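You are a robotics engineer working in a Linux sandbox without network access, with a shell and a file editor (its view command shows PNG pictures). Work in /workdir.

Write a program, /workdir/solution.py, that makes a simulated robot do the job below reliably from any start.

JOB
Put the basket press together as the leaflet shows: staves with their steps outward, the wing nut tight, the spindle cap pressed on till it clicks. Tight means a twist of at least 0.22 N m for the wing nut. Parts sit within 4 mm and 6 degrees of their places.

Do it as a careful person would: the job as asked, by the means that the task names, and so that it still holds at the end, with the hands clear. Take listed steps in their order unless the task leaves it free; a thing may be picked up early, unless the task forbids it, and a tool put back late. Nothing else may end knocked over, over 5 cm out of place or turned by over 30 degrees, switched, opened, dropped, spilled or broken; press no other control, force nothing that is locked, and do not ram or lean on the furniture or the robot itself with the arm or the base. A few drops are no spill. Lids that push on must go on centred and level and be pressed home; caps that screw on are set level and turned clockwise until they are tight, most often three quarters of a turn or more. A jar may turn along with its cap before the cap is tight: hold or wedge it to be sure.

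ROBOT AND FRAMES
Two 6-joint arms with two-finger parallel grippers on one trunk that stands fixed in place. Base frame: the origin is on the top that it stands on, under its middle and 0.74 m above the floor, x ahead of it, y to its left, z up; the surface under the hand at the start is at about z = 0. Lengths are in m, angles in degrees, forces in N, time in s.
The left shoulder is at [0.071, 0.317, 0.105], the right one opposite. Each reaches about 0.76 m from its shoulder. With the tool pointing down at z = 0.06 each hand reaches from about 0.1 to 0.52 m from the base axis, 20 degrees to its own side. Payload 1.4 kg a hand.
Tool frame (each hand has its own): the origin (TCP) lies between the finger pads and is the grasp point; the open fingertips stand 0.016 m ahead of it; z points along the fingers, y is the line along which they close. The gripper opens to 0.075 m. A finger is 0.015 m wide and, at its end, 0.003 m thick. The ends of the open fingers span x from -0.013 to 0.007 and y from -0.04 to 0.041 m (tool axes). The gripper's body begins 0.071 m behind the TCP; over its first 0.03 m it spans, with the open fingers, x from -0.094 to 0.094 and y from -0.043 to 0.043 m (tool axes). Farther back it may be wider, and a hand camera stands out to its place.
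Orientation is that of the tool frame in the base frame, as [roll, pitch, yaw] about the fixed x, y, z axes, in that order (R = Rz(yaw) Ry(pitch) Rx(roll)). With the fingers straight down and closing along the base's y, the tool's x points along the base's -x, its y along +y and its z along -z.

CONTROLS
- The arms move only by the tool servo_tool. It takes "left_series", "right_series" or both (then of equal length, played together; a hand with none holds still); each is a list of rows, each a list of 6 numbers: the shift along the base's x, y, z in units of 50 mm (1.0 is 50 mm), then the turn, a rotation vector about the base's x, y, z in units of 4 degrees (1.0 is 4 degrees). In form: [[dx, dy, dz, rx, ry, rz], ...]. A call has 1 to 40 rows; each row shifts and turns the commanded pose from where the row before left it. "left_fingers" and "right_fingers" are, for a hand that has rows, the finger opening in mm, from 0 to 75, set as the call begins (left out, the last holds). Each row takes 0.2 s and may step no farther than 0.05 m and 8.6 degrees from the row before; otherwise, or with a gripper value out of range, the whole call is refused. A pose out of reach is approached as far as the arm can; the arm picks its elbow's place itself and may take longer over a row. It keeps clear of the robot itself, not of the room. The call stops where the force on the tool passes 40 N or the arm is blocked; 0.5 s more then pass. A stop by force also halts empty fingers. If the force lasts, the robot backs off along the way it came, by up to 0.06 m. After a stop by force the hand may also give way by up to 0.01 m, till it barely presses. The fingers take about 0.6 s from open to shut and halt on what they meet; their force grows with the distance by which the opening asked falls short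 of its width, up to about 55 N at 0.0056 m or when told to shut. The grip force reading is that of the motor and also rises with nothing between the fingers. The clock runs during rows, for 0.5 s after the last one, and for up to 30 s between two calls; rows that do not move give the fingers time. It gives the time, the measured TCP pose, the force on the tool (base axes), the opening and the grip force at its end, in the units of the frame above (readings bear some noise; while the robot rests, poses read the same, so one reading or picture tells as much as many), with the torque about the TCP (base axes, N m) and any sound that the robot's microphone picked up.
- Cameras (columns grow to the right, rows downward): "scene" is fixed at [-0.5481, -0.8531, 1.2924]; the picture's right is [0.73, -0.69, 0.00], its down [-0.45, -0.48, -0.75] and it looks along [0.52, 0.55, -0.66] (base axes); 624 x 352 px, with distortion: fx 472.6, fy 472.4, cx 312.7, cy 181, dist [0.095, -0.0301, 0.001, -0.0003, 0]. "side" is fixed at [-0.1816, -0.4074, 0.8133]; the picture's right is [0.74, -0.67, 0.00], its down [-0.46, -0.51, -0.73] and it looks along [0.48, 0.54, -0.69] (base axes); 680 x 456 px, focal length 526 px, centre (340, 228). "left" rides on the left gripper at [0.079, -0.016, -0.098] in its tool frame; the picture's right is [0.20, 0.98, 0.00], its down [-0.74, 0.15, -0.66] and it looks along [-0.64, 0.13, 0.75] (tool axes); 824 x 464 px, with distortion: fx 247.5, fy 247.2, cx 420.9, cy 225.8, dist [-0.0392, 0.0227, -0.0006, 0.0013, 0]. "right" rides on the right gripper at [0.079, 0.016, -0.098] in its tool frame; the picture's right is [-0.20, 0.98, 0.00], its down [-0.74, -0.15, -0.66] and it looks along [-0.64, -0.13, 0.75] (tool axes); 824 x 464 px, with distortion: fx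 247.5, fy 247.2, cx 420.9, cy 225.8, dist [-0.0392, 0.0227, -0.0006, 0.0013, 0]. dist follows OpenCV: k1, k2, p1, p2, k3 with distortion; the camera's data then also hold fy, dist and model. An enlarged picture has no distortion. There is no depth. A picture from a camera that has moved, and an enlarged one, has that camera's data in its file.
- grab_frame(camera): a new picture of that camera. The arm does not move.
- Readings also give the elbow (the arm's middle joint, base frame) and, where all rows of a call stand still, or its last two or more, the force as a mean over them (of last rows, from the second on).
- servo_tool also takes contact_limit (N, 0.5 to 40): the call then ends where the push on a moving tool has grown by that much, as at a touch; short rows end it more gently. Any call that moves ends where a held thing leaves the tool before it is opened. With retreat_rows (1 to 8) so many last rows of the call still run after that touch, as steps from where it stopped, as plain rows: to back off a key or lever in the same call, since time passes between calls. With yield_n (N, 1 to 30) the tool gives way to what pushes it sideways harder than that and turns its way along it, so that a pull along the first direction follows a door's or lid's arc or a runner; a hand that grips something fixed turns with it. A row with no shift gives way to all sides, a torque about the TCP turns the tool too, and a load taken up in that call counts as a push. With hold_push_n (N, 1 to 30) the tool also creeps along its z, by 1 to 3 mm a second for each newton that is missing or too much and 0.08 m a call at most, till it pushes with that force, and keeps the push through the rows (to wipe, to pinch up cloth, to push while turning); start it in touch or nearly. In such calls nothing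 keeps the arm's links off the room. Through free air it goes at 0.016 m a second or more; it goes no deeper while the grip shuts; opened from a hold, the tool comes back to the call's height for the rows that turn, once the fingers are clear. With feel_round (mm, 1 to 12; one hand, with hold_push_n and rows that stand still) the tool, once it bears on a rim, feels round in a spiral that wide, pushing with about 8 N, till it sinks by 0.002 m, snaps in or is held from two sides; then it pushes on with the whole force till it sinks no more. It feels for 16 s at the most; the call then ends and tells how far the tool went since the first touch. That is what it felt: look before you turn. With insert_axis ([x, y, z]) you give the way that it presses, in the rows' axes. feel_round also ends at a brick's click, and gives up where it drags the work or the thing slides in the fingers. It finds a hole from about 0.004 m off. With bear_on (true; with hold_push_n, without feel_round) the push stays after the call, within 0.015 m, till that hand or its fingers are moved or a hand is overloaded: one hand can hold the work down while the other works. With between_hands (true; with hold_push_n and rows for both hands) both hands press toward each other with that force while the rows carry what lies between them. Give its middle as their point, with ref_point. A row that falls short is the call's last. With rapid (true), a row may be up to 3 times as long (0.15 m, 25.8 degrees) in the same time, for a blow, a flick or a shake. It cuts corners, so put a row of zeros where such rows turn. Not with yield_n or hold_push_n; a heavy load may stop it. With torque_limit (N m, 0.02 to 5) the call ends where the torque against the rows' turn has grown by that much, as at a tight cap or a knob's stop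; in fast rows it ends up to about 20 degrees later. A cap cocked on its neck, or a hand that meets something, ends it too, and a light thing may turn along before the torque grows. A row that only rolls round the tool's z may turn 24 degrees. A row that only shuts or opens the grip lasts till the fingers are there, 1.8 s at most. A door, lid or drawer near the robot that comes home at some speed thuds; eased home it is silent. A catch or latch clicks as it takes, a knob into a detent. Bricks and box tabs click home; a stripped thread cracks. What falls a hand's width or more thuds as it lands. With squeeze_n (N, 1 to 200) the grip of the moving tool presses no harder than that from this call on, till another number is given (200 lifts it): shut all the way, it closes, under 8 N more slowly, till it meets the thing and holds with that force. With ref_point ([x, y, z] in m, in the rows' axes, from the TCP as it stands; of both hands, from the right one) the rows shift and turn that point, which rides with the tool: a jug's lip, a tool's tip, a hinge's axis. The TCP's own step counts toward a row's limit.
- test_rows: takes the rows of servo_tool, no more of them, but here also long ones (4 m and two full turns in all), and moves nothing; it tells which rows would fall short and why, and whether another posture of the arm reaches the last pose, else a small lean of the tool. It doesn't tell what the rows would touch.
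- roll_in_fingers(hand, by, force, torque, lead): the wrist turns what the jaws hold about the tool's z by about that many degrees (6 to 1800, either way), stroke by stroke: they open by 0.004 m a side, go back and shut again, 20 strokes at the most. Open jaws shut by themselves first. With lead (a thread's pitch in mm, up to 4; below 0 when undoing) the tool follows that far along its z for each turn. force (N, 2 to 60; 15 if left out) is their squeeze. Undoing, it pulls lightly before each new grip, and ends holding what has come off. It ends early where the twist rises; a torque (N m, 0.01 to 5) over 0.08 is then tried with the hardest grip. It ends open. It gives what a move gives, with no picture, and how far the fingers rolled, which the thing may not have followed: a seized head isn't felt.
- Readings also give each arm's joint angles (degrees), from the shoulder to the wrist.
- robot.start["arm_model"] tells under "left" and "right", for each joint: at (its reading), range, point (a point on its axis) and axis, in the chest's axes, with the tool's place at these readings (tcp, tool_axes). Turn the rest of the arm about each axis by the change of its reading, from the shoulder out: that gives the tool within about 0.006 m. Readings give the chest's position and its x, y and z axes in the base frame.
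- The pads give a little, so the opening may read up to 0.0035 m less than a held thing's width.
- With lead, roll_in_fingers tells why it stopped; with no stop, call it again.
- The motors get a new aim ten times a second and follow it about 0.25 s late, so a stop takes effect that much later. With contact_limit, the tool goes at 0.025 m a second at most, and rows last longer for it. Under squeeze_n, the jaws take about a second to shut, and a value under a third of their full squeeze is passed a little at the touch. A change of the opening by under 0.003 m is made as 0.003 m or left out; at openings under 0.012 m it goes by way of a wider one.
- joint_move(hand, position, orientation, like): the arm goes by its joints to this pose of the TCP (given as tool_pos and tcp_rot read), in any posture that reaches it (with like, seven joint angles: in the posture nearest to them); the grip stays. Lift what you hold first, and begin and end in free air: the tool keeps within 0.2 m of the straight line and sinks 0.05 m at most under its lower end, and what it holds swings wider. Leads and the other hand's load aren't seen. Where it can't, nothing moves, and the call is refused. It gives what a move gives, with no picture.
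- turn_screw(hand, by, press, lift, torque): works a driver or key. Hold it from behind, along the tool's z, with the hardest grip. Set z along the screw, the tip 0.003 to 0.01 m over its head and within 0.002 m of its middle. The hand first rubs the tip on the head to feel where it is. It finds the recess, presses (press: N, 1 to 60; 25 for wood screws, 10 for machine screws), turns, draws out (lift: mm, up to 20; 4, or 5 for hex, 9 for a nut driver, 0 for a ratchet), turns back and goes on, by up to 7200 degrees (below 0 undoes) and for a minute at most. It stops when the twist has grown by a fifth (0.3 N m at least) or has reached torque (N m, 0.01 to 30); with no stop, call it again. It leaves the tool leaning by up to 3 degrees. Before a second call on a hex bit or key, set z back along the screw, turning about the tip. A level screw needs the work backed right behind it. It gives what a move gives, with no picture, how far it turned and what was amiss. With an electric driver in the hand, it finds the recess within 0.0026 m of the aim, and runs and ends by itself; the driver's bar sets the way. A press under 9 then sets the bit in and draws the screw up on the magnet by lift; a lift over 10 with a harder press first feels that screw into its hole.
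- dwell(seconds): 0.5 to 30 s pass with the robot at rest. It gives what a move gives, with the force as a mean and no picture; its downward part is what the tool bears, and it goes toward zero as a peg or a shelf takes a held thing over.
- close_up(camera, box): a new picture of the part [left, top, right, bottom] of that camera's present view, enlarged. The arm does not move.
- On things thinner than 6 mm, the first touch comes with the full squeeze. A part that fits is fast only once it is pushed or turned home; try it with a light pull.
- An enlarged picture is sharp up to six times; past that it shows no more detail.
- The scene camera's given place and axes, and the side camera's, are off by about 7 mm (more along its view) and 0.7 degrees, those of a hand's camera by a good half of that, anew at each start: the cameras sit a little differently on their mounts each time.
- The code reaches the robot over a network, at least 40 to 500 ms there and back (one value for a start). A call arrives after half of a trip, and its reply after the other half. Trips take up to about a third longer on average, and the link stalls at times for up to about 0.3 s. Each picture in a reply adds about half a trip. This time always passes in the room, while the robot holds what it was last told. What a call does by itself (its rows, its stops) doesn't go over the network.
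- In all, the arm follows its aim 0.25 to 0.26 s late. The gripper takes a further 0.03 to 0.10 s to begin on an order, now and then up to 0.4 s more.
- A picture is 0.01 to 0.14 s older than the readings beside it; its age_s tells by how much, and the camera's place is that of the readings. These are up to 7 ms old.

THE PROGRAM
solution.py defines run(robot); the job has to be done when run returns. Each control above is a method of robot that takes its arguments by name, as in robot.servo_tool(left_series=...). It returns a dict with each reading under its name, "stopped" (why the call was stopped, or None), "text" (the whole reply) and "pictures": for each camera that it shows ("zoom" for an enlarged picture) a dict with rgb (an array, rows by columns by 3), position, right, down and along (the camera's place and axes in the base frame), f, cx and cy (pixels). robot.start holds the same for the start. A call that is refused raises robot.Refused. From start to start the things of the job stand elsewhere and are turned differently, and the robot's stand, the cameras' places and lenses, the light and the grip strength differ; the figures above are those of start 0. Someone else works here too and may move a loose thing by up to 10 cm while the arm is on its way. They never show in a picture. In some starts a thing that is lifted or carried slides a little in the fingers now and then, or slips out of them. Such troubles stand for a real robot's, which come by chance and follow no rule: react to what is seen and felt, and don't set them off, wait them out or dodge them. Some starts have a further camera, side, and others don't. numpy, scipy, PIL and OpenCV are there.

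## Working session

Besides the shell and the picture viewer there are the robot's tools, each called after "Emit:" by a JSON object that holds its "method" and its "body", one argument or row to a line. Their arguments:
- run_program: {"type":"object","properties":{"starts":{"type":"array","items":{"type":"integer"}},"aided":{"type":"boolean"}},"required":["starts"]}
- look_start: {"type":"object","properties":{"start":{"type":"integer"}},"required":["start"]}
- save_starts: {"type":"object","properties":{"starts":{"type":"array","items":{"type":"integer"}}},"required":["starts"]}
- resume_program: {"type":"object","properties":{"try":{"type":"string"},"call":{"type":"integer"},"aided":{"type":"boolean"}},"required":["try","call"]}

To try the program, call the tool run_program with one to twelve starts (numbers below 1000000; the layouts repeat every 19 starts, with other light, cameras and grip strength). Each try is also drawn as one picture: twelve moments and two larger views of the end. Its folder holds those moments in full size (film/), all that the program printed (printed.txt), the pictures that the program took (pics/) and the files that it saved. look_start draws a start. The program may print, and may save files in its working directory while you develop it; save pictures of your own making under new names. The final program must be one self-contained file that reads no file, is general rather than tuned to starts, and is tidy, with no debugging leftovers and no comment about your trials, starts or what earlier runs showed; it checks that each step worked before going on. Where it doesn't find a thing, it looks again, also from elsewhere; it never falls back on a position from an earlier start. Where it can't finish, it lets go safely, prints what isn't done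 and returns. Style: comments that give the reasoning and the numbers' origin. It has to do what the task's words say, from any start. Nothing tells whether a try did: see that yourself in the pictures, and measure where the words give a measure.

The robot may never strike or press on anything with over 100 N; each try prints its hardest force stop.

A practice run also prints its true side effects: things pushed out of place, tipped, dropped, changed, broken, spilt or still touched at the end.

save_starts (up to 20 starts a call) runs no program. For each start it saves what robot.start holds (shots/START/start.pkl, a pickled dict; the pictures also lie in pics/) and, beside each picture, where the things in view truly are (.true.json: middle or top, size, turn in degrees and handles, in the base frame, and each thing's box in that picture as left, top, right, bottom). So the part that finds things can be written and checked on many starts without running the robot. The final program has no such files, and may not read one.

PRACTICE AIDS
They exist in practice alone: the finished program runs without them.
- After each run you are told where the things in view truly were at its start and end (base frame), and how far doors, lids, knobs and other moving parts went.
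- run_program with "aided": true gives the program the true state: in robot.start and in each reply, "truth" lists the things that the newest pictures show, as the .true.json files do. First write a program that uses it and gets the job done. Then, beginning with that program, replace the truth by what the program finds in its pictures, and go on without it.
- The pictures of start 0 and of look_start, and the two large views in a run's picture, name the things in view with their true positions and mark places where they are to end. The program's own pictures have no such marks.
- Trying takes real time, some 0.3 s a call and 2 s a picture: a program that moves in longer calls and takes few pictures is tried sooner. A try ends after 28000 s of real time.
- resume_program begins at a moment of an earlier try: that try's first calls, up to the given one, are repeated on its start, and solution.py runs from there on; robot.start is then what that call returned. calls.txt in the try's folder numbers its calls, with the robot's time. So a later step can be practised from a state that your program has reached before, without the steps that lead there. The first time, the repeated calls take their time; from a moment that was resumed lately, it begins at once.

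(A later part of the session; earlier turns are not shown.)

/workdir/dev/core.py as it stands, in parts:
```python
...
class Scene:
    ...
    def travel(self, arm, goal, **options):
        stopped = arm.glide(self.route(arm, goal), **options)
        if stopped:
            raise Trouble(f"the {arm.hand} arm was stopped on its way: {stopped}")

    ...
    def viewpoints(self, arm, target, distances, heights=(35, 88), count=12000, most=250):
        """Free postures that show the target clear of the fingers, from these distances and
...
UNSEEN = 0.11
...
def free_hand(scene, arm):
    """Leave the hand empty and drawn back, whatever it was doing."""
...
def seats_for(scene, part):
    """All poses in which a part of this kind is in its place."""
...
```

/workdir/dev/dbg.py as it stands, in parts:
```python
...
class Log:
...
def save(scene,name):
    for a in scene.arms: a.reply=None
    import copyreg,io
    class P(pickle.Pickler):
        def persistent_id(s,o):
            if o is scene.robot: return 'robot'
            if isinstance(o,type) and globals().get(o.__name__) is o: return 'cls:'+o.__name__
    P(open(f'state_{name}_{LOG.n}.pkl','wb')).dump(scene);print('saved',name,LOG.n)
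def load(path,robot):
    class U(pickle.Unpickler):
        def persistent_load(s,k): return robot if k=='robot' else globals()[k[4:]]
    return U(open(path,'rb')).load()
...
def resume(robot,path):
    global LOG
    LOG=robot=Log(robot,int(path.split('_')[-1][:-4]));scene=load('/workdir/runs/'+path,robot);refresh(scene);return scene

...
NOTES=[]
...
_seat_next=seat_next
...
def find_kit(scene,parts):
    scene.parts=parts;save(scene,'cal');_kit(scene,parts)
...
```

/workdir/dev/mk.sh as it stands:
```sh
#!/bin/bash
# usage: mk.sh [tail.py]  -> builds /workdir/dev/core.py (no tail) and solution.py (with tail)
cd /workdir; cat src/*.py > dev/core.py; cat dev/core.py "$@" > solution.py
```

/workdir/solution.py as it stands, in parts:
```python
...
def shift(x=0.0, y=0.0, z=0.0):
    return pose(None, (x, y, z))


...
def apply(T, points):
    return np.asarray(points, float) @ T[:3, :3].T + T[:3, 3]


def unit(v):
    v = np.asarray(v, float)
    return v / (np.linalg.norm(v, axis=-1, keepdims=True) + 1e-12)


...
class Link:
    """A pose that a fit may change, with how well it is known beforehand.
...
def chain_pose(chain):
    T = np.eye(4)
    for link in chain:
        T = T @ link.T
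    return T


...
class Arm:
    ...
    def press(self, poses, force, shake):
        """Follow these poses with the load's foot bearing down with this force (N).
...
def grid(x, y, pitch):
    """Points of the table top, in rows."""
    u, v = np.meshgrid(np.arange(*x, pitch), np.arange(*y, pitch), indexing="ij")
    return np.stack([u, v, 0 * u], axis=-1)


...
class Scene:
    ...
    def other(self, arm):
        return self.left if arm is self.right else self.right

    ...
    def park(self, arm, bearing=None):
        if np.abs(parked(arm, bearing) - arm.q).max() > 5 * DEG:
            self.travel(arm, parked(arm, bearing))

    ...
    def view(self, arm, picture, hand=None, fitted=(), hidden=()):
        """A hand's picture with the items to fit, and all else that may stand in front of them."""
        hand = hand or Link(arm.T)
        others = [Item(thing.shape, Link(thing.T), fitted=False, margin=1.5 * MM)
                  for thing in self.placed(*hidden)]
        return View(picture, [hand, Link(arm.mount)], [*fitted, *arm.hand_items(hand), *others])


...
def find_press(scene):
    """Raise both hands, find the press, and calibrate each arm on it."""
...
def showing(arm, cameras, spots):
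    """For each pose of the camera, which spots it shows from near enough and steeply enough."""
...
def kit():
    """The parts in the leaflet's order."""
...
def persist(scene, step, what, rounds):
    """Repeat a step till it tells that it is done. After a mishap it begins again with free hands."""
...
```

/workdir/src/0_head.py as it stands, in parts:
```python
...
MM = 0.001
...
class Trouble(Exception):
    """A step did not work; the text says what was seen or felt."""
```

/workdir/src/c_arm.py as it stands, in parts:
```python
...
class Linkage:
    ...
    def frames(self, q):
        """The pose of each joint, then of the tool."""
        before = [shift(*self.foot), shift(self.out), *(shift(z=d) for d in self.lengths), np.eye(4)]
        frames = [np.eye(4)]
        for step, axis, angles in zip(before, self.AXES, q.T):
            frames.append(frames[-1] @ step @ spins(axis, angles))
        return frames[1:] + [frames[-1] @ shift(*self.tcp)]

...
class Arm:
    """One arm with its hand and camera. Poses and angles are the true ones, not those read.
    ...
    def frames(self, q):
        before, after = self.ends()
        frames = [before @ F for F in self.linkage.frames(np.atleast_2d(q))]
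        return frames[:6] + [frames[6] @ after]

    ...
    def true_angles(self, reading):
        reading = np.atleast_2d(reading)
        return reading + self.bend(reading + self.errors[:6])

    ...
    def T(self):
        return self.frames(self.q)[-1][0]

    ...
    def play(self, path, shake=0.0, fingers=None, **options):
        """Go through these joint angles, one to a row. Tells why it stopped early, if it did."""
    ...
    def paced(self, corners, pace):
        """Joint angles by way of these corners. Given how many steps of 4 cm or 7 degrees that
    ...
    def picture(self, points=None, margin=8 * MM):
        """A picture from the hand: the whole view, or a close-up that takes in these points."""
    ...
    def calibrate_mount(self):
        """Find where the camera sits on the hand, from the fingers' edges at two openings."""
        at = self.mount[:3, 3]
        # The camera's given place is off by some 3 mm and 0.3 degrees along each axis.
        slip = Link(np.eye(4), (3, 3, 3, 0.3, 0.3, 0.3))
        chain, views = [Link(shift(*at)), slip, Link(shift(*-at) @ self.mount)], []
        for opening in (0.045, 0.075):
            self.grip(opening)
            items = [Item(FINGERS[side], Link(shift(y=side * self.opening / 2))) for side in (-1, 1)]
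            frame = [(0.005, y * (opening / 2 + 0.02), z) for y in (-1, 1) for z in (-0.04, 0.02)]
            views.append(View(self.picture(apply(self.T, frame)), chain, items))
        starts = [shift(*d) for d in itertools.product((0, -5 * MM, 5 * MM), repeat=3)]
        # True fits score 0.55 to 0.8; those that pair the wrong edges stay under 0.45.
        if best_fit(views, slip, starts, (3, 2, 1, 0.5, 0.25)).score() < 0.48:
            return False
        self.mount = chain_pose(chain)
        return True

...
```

```bash
cd /workdir; sed -i 's/itertools.product((0, -5 \* MM, 5 \* MM), repeat=3)/itertools.product(np.array((0, -4, 4, -8, 8)) * MM, repeat=3)/' src/c_arm.py; ls runs/037_start7 | grep -v "^v0\|^v1" | tr '\n' ' '; echo; ls runs/037_start7/pics | tail -5; python3 - <<'EOF'
import json,glob
f=sorted(glob.glob('/workdir/shots/7/pics/*.true.json'))[0]
d=json.load(open(f));print(d.keys())
for t in d['things']: print(t)
EOF
```

```text
calls.txt film film.png pics printed.txt solution.py state_cal_68.pkl state_drainplate_109.pkl state_drainplate_115.pkl state_drainplate_168.pkl state_stave_168.pkl state_stave_200.pkl state_stave_232.pkl state_stave_265.pkl state_stave_279.pkl state_stave_330.pkl state_stave_359.pkl state_stave_389.pkl state_stave_420.pkl state_stave_435.pkl state_stave_453.pkl state_stave_471.pkl state_stave_489.pkl state_stave_507.pkl state_stave_525.pkl state_stave_543.pkl state_stave_562.pkl state_stave_580.pkl wide_102.pkl wide_108.pkl wide_118.pkl wide_297.pkl wide_450.pkl wide_468.pkl wide_486.pkl wide_504.pkl wide_522.pkl wide_540.pkl wide_558.pkl wide_577.pkl wide_595.pkl wide_73.pkl wide_76.pkl wide_79.pkl wide_90.pkl wide_96.pkl 
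649_zoom.png
652_left.json
652_left.png
653_zoom.json
653_zoom.png
dict_keys(['time_s', 'things'])
{'name': 'drain plate', 'centre': [0.139, -0.143, 0.011], 'size': [0.073, 0.073, 0.022], 'yaw': -100.0, 'tilt': 0, 'foot_top_z': [0.0, 0.022]}
{'name': 'beech stave', 'centre': [0.337, 0.455, 0.053], 'size': [0.031, 0.016, 0.095], 'yaw': 89.0, 'tilt': 3, 'foot_top_z': [0.006, 0.101], 'box': [164, 226, 255, 302]}
{'name': 'beech stave', 'centre': [0.337, 0.393, 0.053], 'size': [0.031, 0.016, 0.095], 'yaw': 89.0, 'tilt': 1, 'foot_top_z': [0.006, 0.101], 'box': [70, 212, 194, 291]}
{'name': 'beech stave', 'centre': [0.335, 0.331, 0.053], 'size': [0.031, 0.016, 0.095], 'yaw': 89.0, 'tilt': 1, 'foot_top_z': [0.006, 0.101], 'box': [-75, 193, 127, 281]}
{'name': 'beech stave', 'centre': [0.334, 0.269, 0.053], 'size': [0.031, 0.016, 0.095], 'yaw': 89.0, 'tilt': 1, 'foot_top_z': [0.006, 0.101], 'box': [-344, 161, 43, 270]}
{'name': 'beech stave', 'centre': [0.415, 0.454, 0.053], 'size': [0.031, 0.016, 0.095], 'yaw': -91.0, 'tilt': 2, 'foot_top_z': [0.006, 0.101], 'box': [190, 267, 258, 336]}
{'name': 'beech stave', 'centre': [0.413, 0.392, 0.053], 'size': [0.031, 0.016, 0.095], 'yaw': -91.0, 'tilt': 2, 'foot_top_z': [0.006, 0.101], 'box': [115, 256, 193, 328]}
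{'name': 'beech stave', 'centre': [0.412, 0.33, 0.053], 'size': [0.031, 0.016, 0.095], 'yaw': -91.0, 'tilt': 2, 'foot_top_z': [0.006, 0.101], 'box': [19, 280, 119, 321]}
{'name': 'beech stave', 'centre': [0.411, 0.268, 0.053], 'size': [0.031, 0.016, 0.095], 'yaw': -91.0, 'tilt': 2, 'foot_top_z': [0.006, 0.101], 'box': [-127, 241, 92, 317]}
{'name': 'wide hoop', 'centre': [0.24, 0.003, 0.007], 'size': [0.163, 0.119, 0.014], 'yaw': -94.0, 'tilt': 0, 'foot_top_z': [0.0, 0.014]}
{'name': 'narrow hoop', 'centre': [0.412, -0.01, 0.007], 'size': [0.154, 0.11, 0.014], 'yaw': -101.0, 'tilt': 0, 'foot_top_z': [0.0, 0.014]}
{'name': 'press plate', 'centre': [0.357, -0.239, 0.044], 'size': [0.077, 0.077, 0.088], 'yaw': -92.0, 'tilt': 0, 'foot_top_z': [0.0, 0.088]}
{'name': 'thrust collar', 'centre': [0.122, 0.225, 0.005], 'size': [0.033, 0.033, 0.01], 'yaw': -50.0, 'tilt': 0, 'foot_top_z': [0.0, 0.01]}
{'name': 'wing nut', 'centre': [0.152, 0.293, 0.013], 'size': [0.058, 0.024, 0.025], 'yaw': -92.0, 'tilt': 0, 'foot_top_z': [0.0, 0.025], 'box': [-1150, -644, -253, -156]}
{'name': 'spindle cap', 'centre': [0.375, 0.528, 0.011], 'size': [0.018, 0.018, 0.021], 'yaw': -52.0, 'tilt': 0, 'foot_top_z': [0.0, 0.021]}
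{'name': 'tea light', 'centre': [0.41, -0.59, 0.028], 'size': [0.038, 0.038, 0.015], 'yaw': 114.0, 'tilt': 0, 'foot_top_z': [0.02, 0.035]}
```

View /workdir/runs/037_start7/film.png

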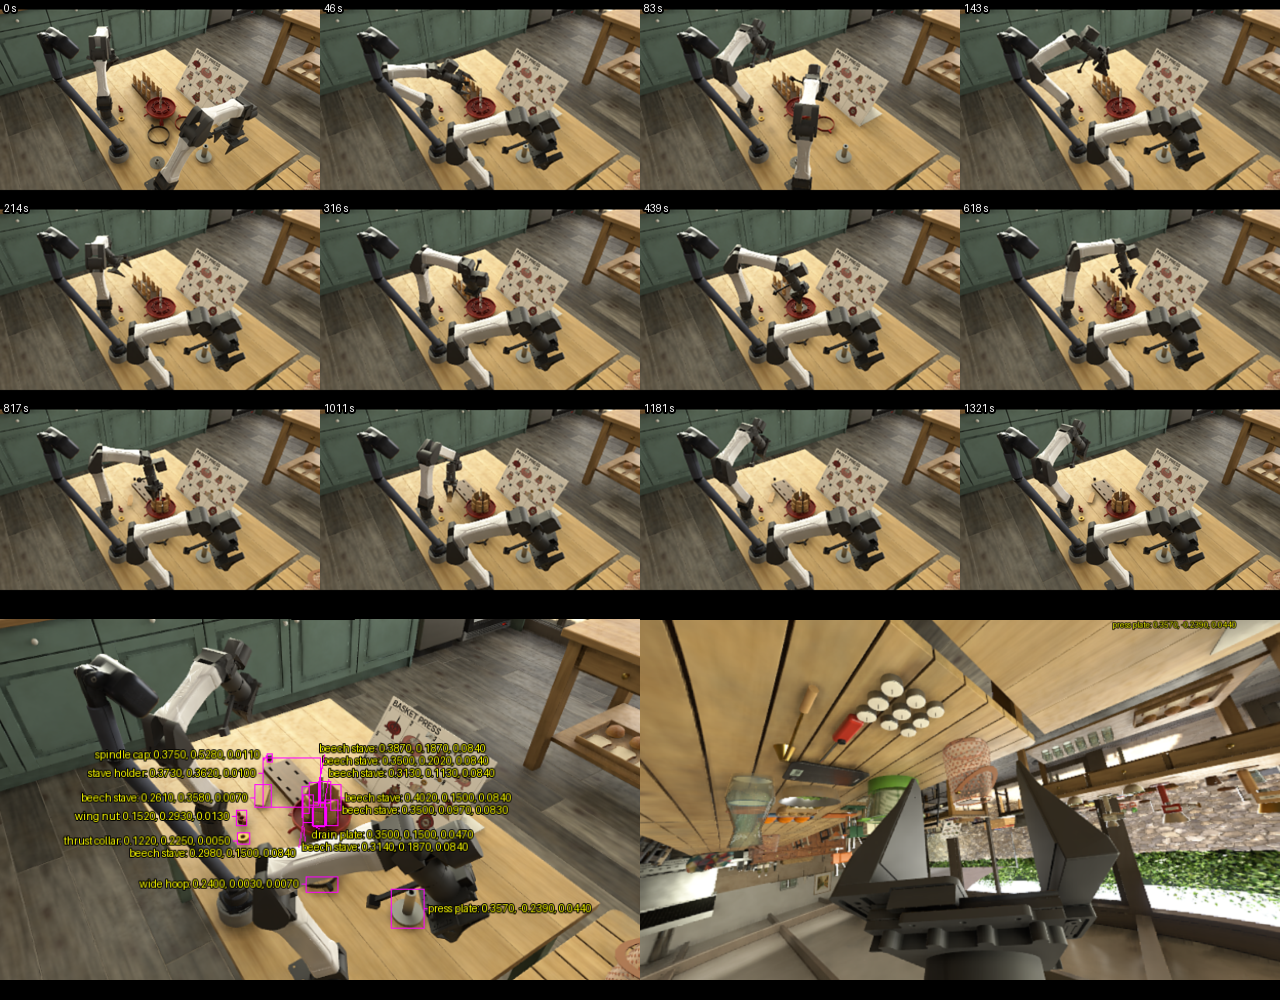

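```bash
cd /workdir; cat > dev/drop.py <<'EOF'

# ===== deliberate drops (practice only) =====
DROP={'next':None}
_glide=Arm.glide
def glide(self,corners,**o):
    if not(self.held and DROP['next'] is not None): return _glide(self,corners,**o)
    share,DROP['next']=DROP['next'],None
    def pace(steps):
        rows=np.arange(int(steps*1.5)+4);return np.minimum(np.minimum(rows,rows[::-1])+1,4)
    path=self.paced(corners,pace);k=max(1,int(share*len(path)));self.play(path[:k])
    held,self.held=self.held,None
    print(f'  [{LOG.n}] DROP',held[0].name,round(share,2),(self.T@held[1])[:3,3]/MM);NOTES.append(f'D{LOG.n}{held[0].name[:5]}')
    self.play(np.vstack([path[k:k+3],path[min(k+2,len(path)-1)]]),fingers=self.opening+.012);self.play(np.repeat(self.true_angles(self.command),6,axis=0))
    self.held=held;raise Trouble(f'the {held[0].name} slipped in the fingers')
Arm.glide=glide
EOF
cat > dev/x3.py <<'EOF'
@guarded
def run(robot):
    scene=resume(robot,STATE);staves=[p for p in scene.parts if p.name=='stave'];rg=np.random.default_rng(SEED)
    seats=seats_for(scene,staves[0]);lost=[]
    for k in range(8):
        group=[p for p in staves if p not in lost];DROP['next']=rg.uniform(0.05,1) if (k+SEED)%2 else None
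        try: _seat_next(scene,group)
        except Trouble:
            free_hand(scene,scene.left);p=[p for p in group if p.T is None][0];lost.append(p);scene.floor=UNSEEN;data=[]
            arm=scene.left;ch=scene.viewpoints(arm,np.r_[p.last[:2],0.02],(0.2,0.3),(45,88));taken=[arm.q]
            for i in range(3):
                eyes=(arm.frames(ch)[-1]@arm.mount)[:,:3,3];q=ch[cdist(eyes,(arm.frames(taken)[-1]@arm.mount)[:,:3,3]).min(1).argmax()] if i else ch[0];taken.append(q)
                scene.travel(arm,q);pic=arm.picture();tr=LOG.last['truth']
                zoom=arm.picture(p.last*(1,1,0)+np.array([(x,y,.02) for x in(-.09,.09) for y in(-.09,.09)]))
                data.append((arm.hand,arm.reading,arm.opening,pic,zoom,tr))
            print([(t['centre'],t['tilt'],t['yaw'],t['foot_top_z']) for t in tr if t['name']=='beech stave' and t['tilt']>8])
            scene.floor=0;pickle.dump(data,open(f'drop_{LOG.n}.pkl','wb'));save(scene,'drop')
EOF
mkx(){ echo "STATE='$1';SEED=$2" > dev/st.py; dev/mk.sh dev/dbg.py dev/drop.py dev/st.py dev/x3.py; }; mkx 037_start7/state_stave_168.pkl 1; ls runs/037_start{1,3,9,10,15,18}/state_stave* | sort -t_ -k4 -n | awk -F/ '!s[$2]++'
```

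```text
runs/037_start9/state_stave_149.pkl
runs/037_start1/state_stave_151.pkl
runs/037_start3/state_stave_159.pkl
runs/037_start10/state_stave_167.pkl
runs/037_start18/state_stave_168.pkl
runs/037_start15/state_stave_174.pkl
```

Emit:
{"method": "resume_program", "body": {
  "try": "037_start7",
  "call": 168,
  "aided": true
}}

```text
start 7: the program ran to its end; ended at 554 s after 78 calls; force stops 0; side effects: none; picture: runs/038_start7/film.png
truly, at the start (base frame, m): drain plate middle [0.139, -0.143, 0.011], turned -100.0 degrees; beech stave middle [0.337, 0.455, 0.053], turned 89.0 degrees; beech stave middle [0.337, 0.393, 0.053], turned 89.0 degrees; beech stave middle [0.335, 0.331, 0.053], turned 89.0 degrees; beech stave middle [0.334, 0.269, 0.053], turned 89.0 degrees; beech stave middle [0.415, 0.454, 0.053], turned -91.0 degrees; beech stave middle [0.413, 0.392, 0.053], turned -91.0 degrees; beech stave middle [0.412, 0.33, 0.053], turned -91.0 degrees; beech stave middle [0.411, 0.268, 0.053], turned -91.0 degrees; wide hoop middle [0.24, 0.003, 0.007], turned -94.0 degrees; narrow hoop middle [0.412, -0.01, 0.007], turned -101.0 degrees; press plate middle [0.357, -0.239, 0.044], turned -92.0 degrees; thrust collar middle [0.122, 0.225, 0.005], turned -50.0 degrees; wing nut middle [0.152, 0.293, 0.013], turned -92.0 degrees; spindle cap middle [0.375, 0.528, 0.011], turned -52.0 degrees; tea light middle [0.41, -0.59, 0.028], turned 114.0 degrees
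truly, at the end (base frame, m): drain plate middle [0.351, 0.15, 0.047], turned 73.0 degrees; beech stave middle [0.337, 0.455, 0.053], turned 89.0 degrees; beech stave middle [0.337, 0.393, 0.053], turned 89.0 degrees; beech stave middle [0.335, 0.332, 0.053], turned 89.0 degrees; beech stave middle [0.317, 0.193, 0.057], turned -140.0 degrees; beech stave middle [0.415, 0.454, 0.053], turned -91.0 degrees; beech stave middle [0.414, 0.392, 0.053], turned -91.0 degrees; beech stave middle [0.412, 0.33, 0.053], turned -91.0 degrees; beech stave middle [0.411, 0.268, 0.053], turned -91.0 degrees; wide hoop middle [0.24, 0.003, 0.007], turned -94.0 degrees; narrow hoop middle [0.412, -0.01, 0.007], turned -101.0 degrees; press plate middle [0.357, -0.239, 0.044], turned -92.0 degrees; thrust collar middle [0.122, 0.225, 0.005], turned -50.0 degrees; wing nut middle [0.152, 0.293, 0.013], turned -92.0 degrees; spindle cap middle [0.375, 0.528, 0.011], turned -52.0 degrees; stave holder middle [0.374, 0.362, 0.01], turned -91.0 degrees
                                                                                                                                                                                                                                                                                                                                                                                                                                                                                                                                                                                                                                                                                                                                                                                                                                                                                                                                                                                                                                                                                                                                                                                                                                                                                                                                                                                                     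                                                                                                                                                                                                                                                                                                                                                                                                                                                                                                                                                                                                                                                                                                                                                                                                                                                                                                                                                                                                                                                    554s cpu 14 ['D180stave', '182:stave slipped in the fingers', '225:stave cannot be lined up', "EXC IndexError('list index out of range')"]
```

```bash
cd /workdir; cut -c1-220 runs/038_start7/printed.txt | head -70; ls runs/038_start7/pics | head -30
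```

```text
[168 0s] plan stave left lean 30 strain 0.8 drop 0 yaws 179 -135  cpu 1
  inspect stave 0.66 388 [ 1.76  1.37  0.14  0.02 -0.01  0.22]
  gripped stave 7.5 [-0.62 -0.35 -0.54  0.    0.16 -0.06]
  [180] DROP stave 0.54 [306.04 207.    85.36]
  [182] TROUBLE the stave slipped in the fingers
[([0.31, 0.188, 0.057], 79, -135.0, [0.039, 0.074])]
saved drop 197
[197 426s] plan stave left lean 30 strain 1.0 drop 0 yaws 179 135  cpu 3
  inspect stave 0.69 519 [ 1.38  0.94 -0.17  0.3  -0.16 -0.35]
  gripped stave 7.6 [ 0.48 -0.38  0.    0.11  0.05  0.07]
  load 0.62 [-0.46  0.16 -0.07  0.11 -0.43  0.11] 0.62 [-0.25  0.11 -0.37  0.11 -0.64  0.15]
  base 0.51 2228 [ 0.31 -0.15  0.04 -0.21  0.19  0.09]
  error [  4.98  -1.24 -20.1    0.14  -0.98   0.6 ]
  load 0.59 [-0.36  0.16 -0.25  0.04 -0.42  0.13] 0.59 [ 0.    0.09 -0.77  0.03 -0.76  0.18]
  base 0.53 2169 [ 0.89 -0.39 -1.04  0.02  0.07  0.35]
  error [ -1.79  -0.33 -10.45   0.02   1.34   0.74]
  load 0.58 [-0.33  0.17 -0.3   0.06 -0.35  0.15] 0.59 [ 0.    0.1  -0.8   0.04 -0.65  0.23]
  base 0.52 2174 [ 0.43 -0.6  -1.27  0.01  0.01  0.34]
  error [ -3.66  -1.54 -10.53   0.03   1.46   0.51]
  load 0.59 [-0.32  0.19 -0.3   0.09 -0.32  0.14] 0.59 [ 0.04  0.12 -0.85  0.09 -0.63  0.18]
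  base 0.53 2115 [ 0.02 -0.12 -1.1  -0.06 -0.05  0.24]
  error [ -5.22  -2.39 -10.49  -0.08   1.84   0.11]
  load 0.59 [-0.33  0.18 -0.32  0.07 -0.3   0.16] 0.6 [ 0.    0.11 -0.81  0.07 -0.6   0.23]
  base 0.53 2084 [-0.22 -0.15 -1.09 -0.07 -0.21  0.2 ]
  error [ -6.4   -2.97 -10.53  -0.12   1.98   0.03]
  [225] TROUBLE the stave cannot be lined up
  load 0.6 [-0.59  0.3   0.23  0.17  0.03  0.11] 0.6 [-0.92  0.37  0.71  0.2   0.3   0.11]
  base 0.59 194 [ 1.42  2.   -0.77  0.02  0.2   0.14]
  error [ -2.31   5.77 -26.23   1.1    1.48   0.88]
  load 0.62 [-0.51  0.3   0.09  0.22 -0.01  0.07] 0.62 [-0.75  0.35  0.46  0.24  0.18  0.06]
  base 0.59 150 [ 0.86  1.68 -0.43 -0.09  0.19  0.12]
  error [-0.86  0.06  0.25  0.03  0.07 -0.03]
  down 8.0 [ 3.    0.25  2.64  0.14 -0.6   0.02] [ 0.3 -0.3  1.8]
  down 16.0 [ 2.85  0.92 10.23  0.38 -1.38 -0.35] [-0.4 -0.1  6.4]
  dab [0. 0.] [-0.2  -0.58 -3.54  0.08  0.   -0.02] [-0.2  0.9 -0.3]
  down 19.9 [ 0.73  0.18  1.02  0.16 -0.26 -0.08] [ 0.2 -0.8 -0.2]
  down 24.3 [ 0.73  0.93  5.08  0.14 -0.51 -0.03] [-0.2 -0.3  2.4]
  left -0.2
  inspect stave 0.71 504 [ 2.7   1.26  0.39  0.17 -1.73 -0.39]
  released stave [ 2.7   1.26  0.39  0.17 -1.73 -0.39]
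Traceback (most recent call last):
  File "solution.py", line 2549, in run
    try: _seat_next(scene,group)
         ~~~~~~~~~~^^^^^^^^^^^^^
  File "solution.py", line 2367, in seat_next
    insert(scene, arm, scene.press, plan.goal, plan.drop)
    ~~~~~~^^^^^^^^^^^^^^^^^^^^^^^^^^^^^^^^^^^^^^^^^^^^^^^
  File "solution.py", line 2145, in insert
    top = line_up(scene, arm, base, shift(z=height) @ seat)
  File "solution.py", line 2063, in line_up
    raise Trouble(f"the {part.name} cannot be lined up")
<run_path>.Trouble: the stave cannot be lined up

During handling of the above exception, another exception occurred:

Traceback (most recent call last):
  File "solution.py", line 2519, in run
    try: f(robot)
         ~^^^^^^^
  File "solution.py", line 2551, in run
    free_hand(scene,scene.left);p=[p for p in group if p.T is None][0];lost.append(p);scene.floor=UNSEEN;data=[]
                                  ~~~~~~~~~~~~~~~~~~~~~~~~~~~~~~~~~^^^
IndexError: list index out of range
                                                                                                                                                                                                                            
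208_zoom.json
208_zoom.png
226_left.json
226_left.png
227_zoom.json
227_zoom.png
230_left.json
230_left.png
231_zoom.json
231_zoom.png
234_left.json
234_left.png
235_zoom.json
235_zoom.png
239_zoom.json
239_zoom.png
250_zoom.json
250_zoom.png
254_zoom.json
254_zoom.png
257_zoom.json
257_zoom.png
260_zoom.json
260_zoom.png
264_zoom.json
264_zoom.png
271_zoom.json
271_zoom.png
275_zoom.json
275_zoom.png
```

View /workdir/runs/038_start7/film.png

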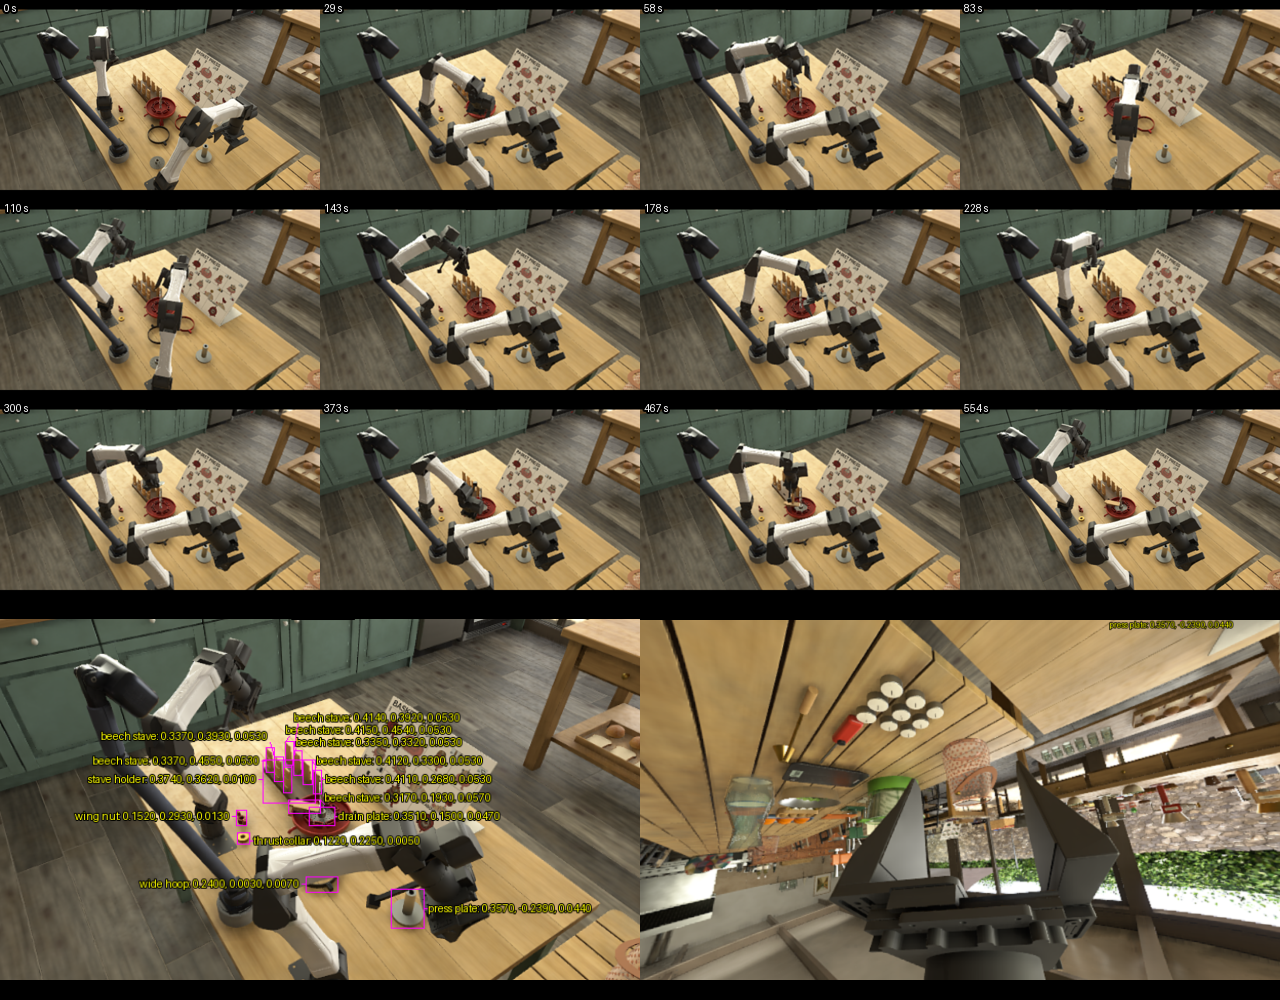

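```bash
cd /workdir; grep -h "TROUBLE.*not where it was" runs/03*/printed.txt | sed 's/.*TROUBLE//' | sort | uniq -c; cat > src/e_tumble.py <<'EOF'


def look_from_afar(scene, views, target, reach, distances):
    """A picture of all within reach of the target, from a side that the other views do not have."""
    spots = target + grid((-reach, reach * 1.01), (-reach, reach * 1.01), reach / 4).reshape(-1, 3)
    taken = [unit(chain_pose(view.chain)[:3, 3] - target) for view in views]
    options = []
    for arm in scene.arms:
        q = scene.viewpoints(arm, target, distances, (45, 88))
        cameras = arm.frames(q)[-1] @ arm.mount
        sides = unit(cameras[:, :3, 3] - target)
        worth = showing(arm, cameras, spots).mean(1) + 2 * sides[:, 2]
        options += zip(worth + (np.minimum(cdist(sides, taken).min(1), 0.7) * 1.5 if taken else 0), [arm] * len(q), q)
    for _, arm, q in sorted(options, key=lambda option: -option[0])[:30:6]:
        with contextlib.suppress(Trouble):
            scene.park(scene.other(arm))
            scene.travel(arm, q)
            picture = arm.picture(spots); keep(arm, picture)
            return scene.view(arm, picture, Link(arm.T, (1, 1, 1, 0.3, 0.3, 0.3)))
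    return None
EOF
cat > dev/x3.py <<'EOF'
def collect(scene,p):
    for a in scene.arms: free_hand(scene,a)
    if p.T is not None: return
    scene.floor=UNSEEN;views=[];data=[];c=np.r_[p.last[:2],0.03]
    global keep
    def keep(arm,pic): data.append((arm.hand,arm.reading,arm.opening,pic,LOG.last['truth']))
    for i in range(3): views.append(look_from_afar(scene,views,c,0.13,(0.24,0.34)))
    name='beech stave' if p.name=='stave' else p.name
    ts={tuple(t['centre']):t for d in data for t in d[4] if t['name']==name}
    ts=[t for t in ts.values() if p.name!='stave' or t['tilt']>8 and all(np.linalg.norm(np.subtract(t['centre'],o))>.01 for o in OLD)]
    print('LIES',p.name,[(t['centre'],t['tilt'],t['yaw'],t['foot_top_z']) for t in ts],p.last/MM)
    if ts:
        OLD.append(ts[0]['centre']);W=scene.press.T@shift(-.35,-.15);NOTES.append(str(ts[0]['tilt']))
        if ts[0]['centre'][2]>0: look_from_afar(scene,views,apply(W,ts[0]['centre']),p.radius+.01,(0.17,0.25))
    scene.floor=0;pickle.dump((scene.parts.index(p),data,ts),open(f'drop_{LOG.n}.pkl','wb'));save(scene,'drop')
OLD=[]
@guarded
def run(robot):
    global LOG
    LOG=robot=Log(robot);scene,parts=Scene(robot),kit();rg=np.random.default_rng(int(robot.start['left_tool_pos'][0]*1e4)+int(robot.start['right_tool_pos'][0]*1e4))
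    find_press(scene);find_kit(scene,parts);persist(scene,_seat_next,parts[:1],4)
    staves=parts[1:9];first=int(rg.integers(0,6));lost=[]
    for k in range(first+2):
        group=[p for p in staves if p not in lost];DROP['next']=rg.uniform(0.1,.9) if k>=first else None
        try: _seat_next(scene,group)
        except Trouble:
            free_hand(scene,scene.left)
            for p in [p for p in group if p.T is None]: lost.append(p);collect(scene,p)
    for k in sorted(rg.choice(6,2,replace=False)):
        p=parts[9+k];DROP['next']=rg.uniform(0.1,.8)
        try: _seat_next(scene,[p])
        except Trouble: collect(scene,p)
def finish(): print(' '*2500,[n for n in NOTES if 'slipped' not in n])
EOF
dev/mk.sh dev/dbg.py dev/drop.py dev/x3.py; python3 -c "import ast;ast.parse(open('solution.py').read())"
```

```text
      2  the drain plate is not where it was
      1  the press plate is not where it was
      1  the spindle cap is not where it was
      4  the stave is not where it was
      3  the wide hoop is not where it was
```

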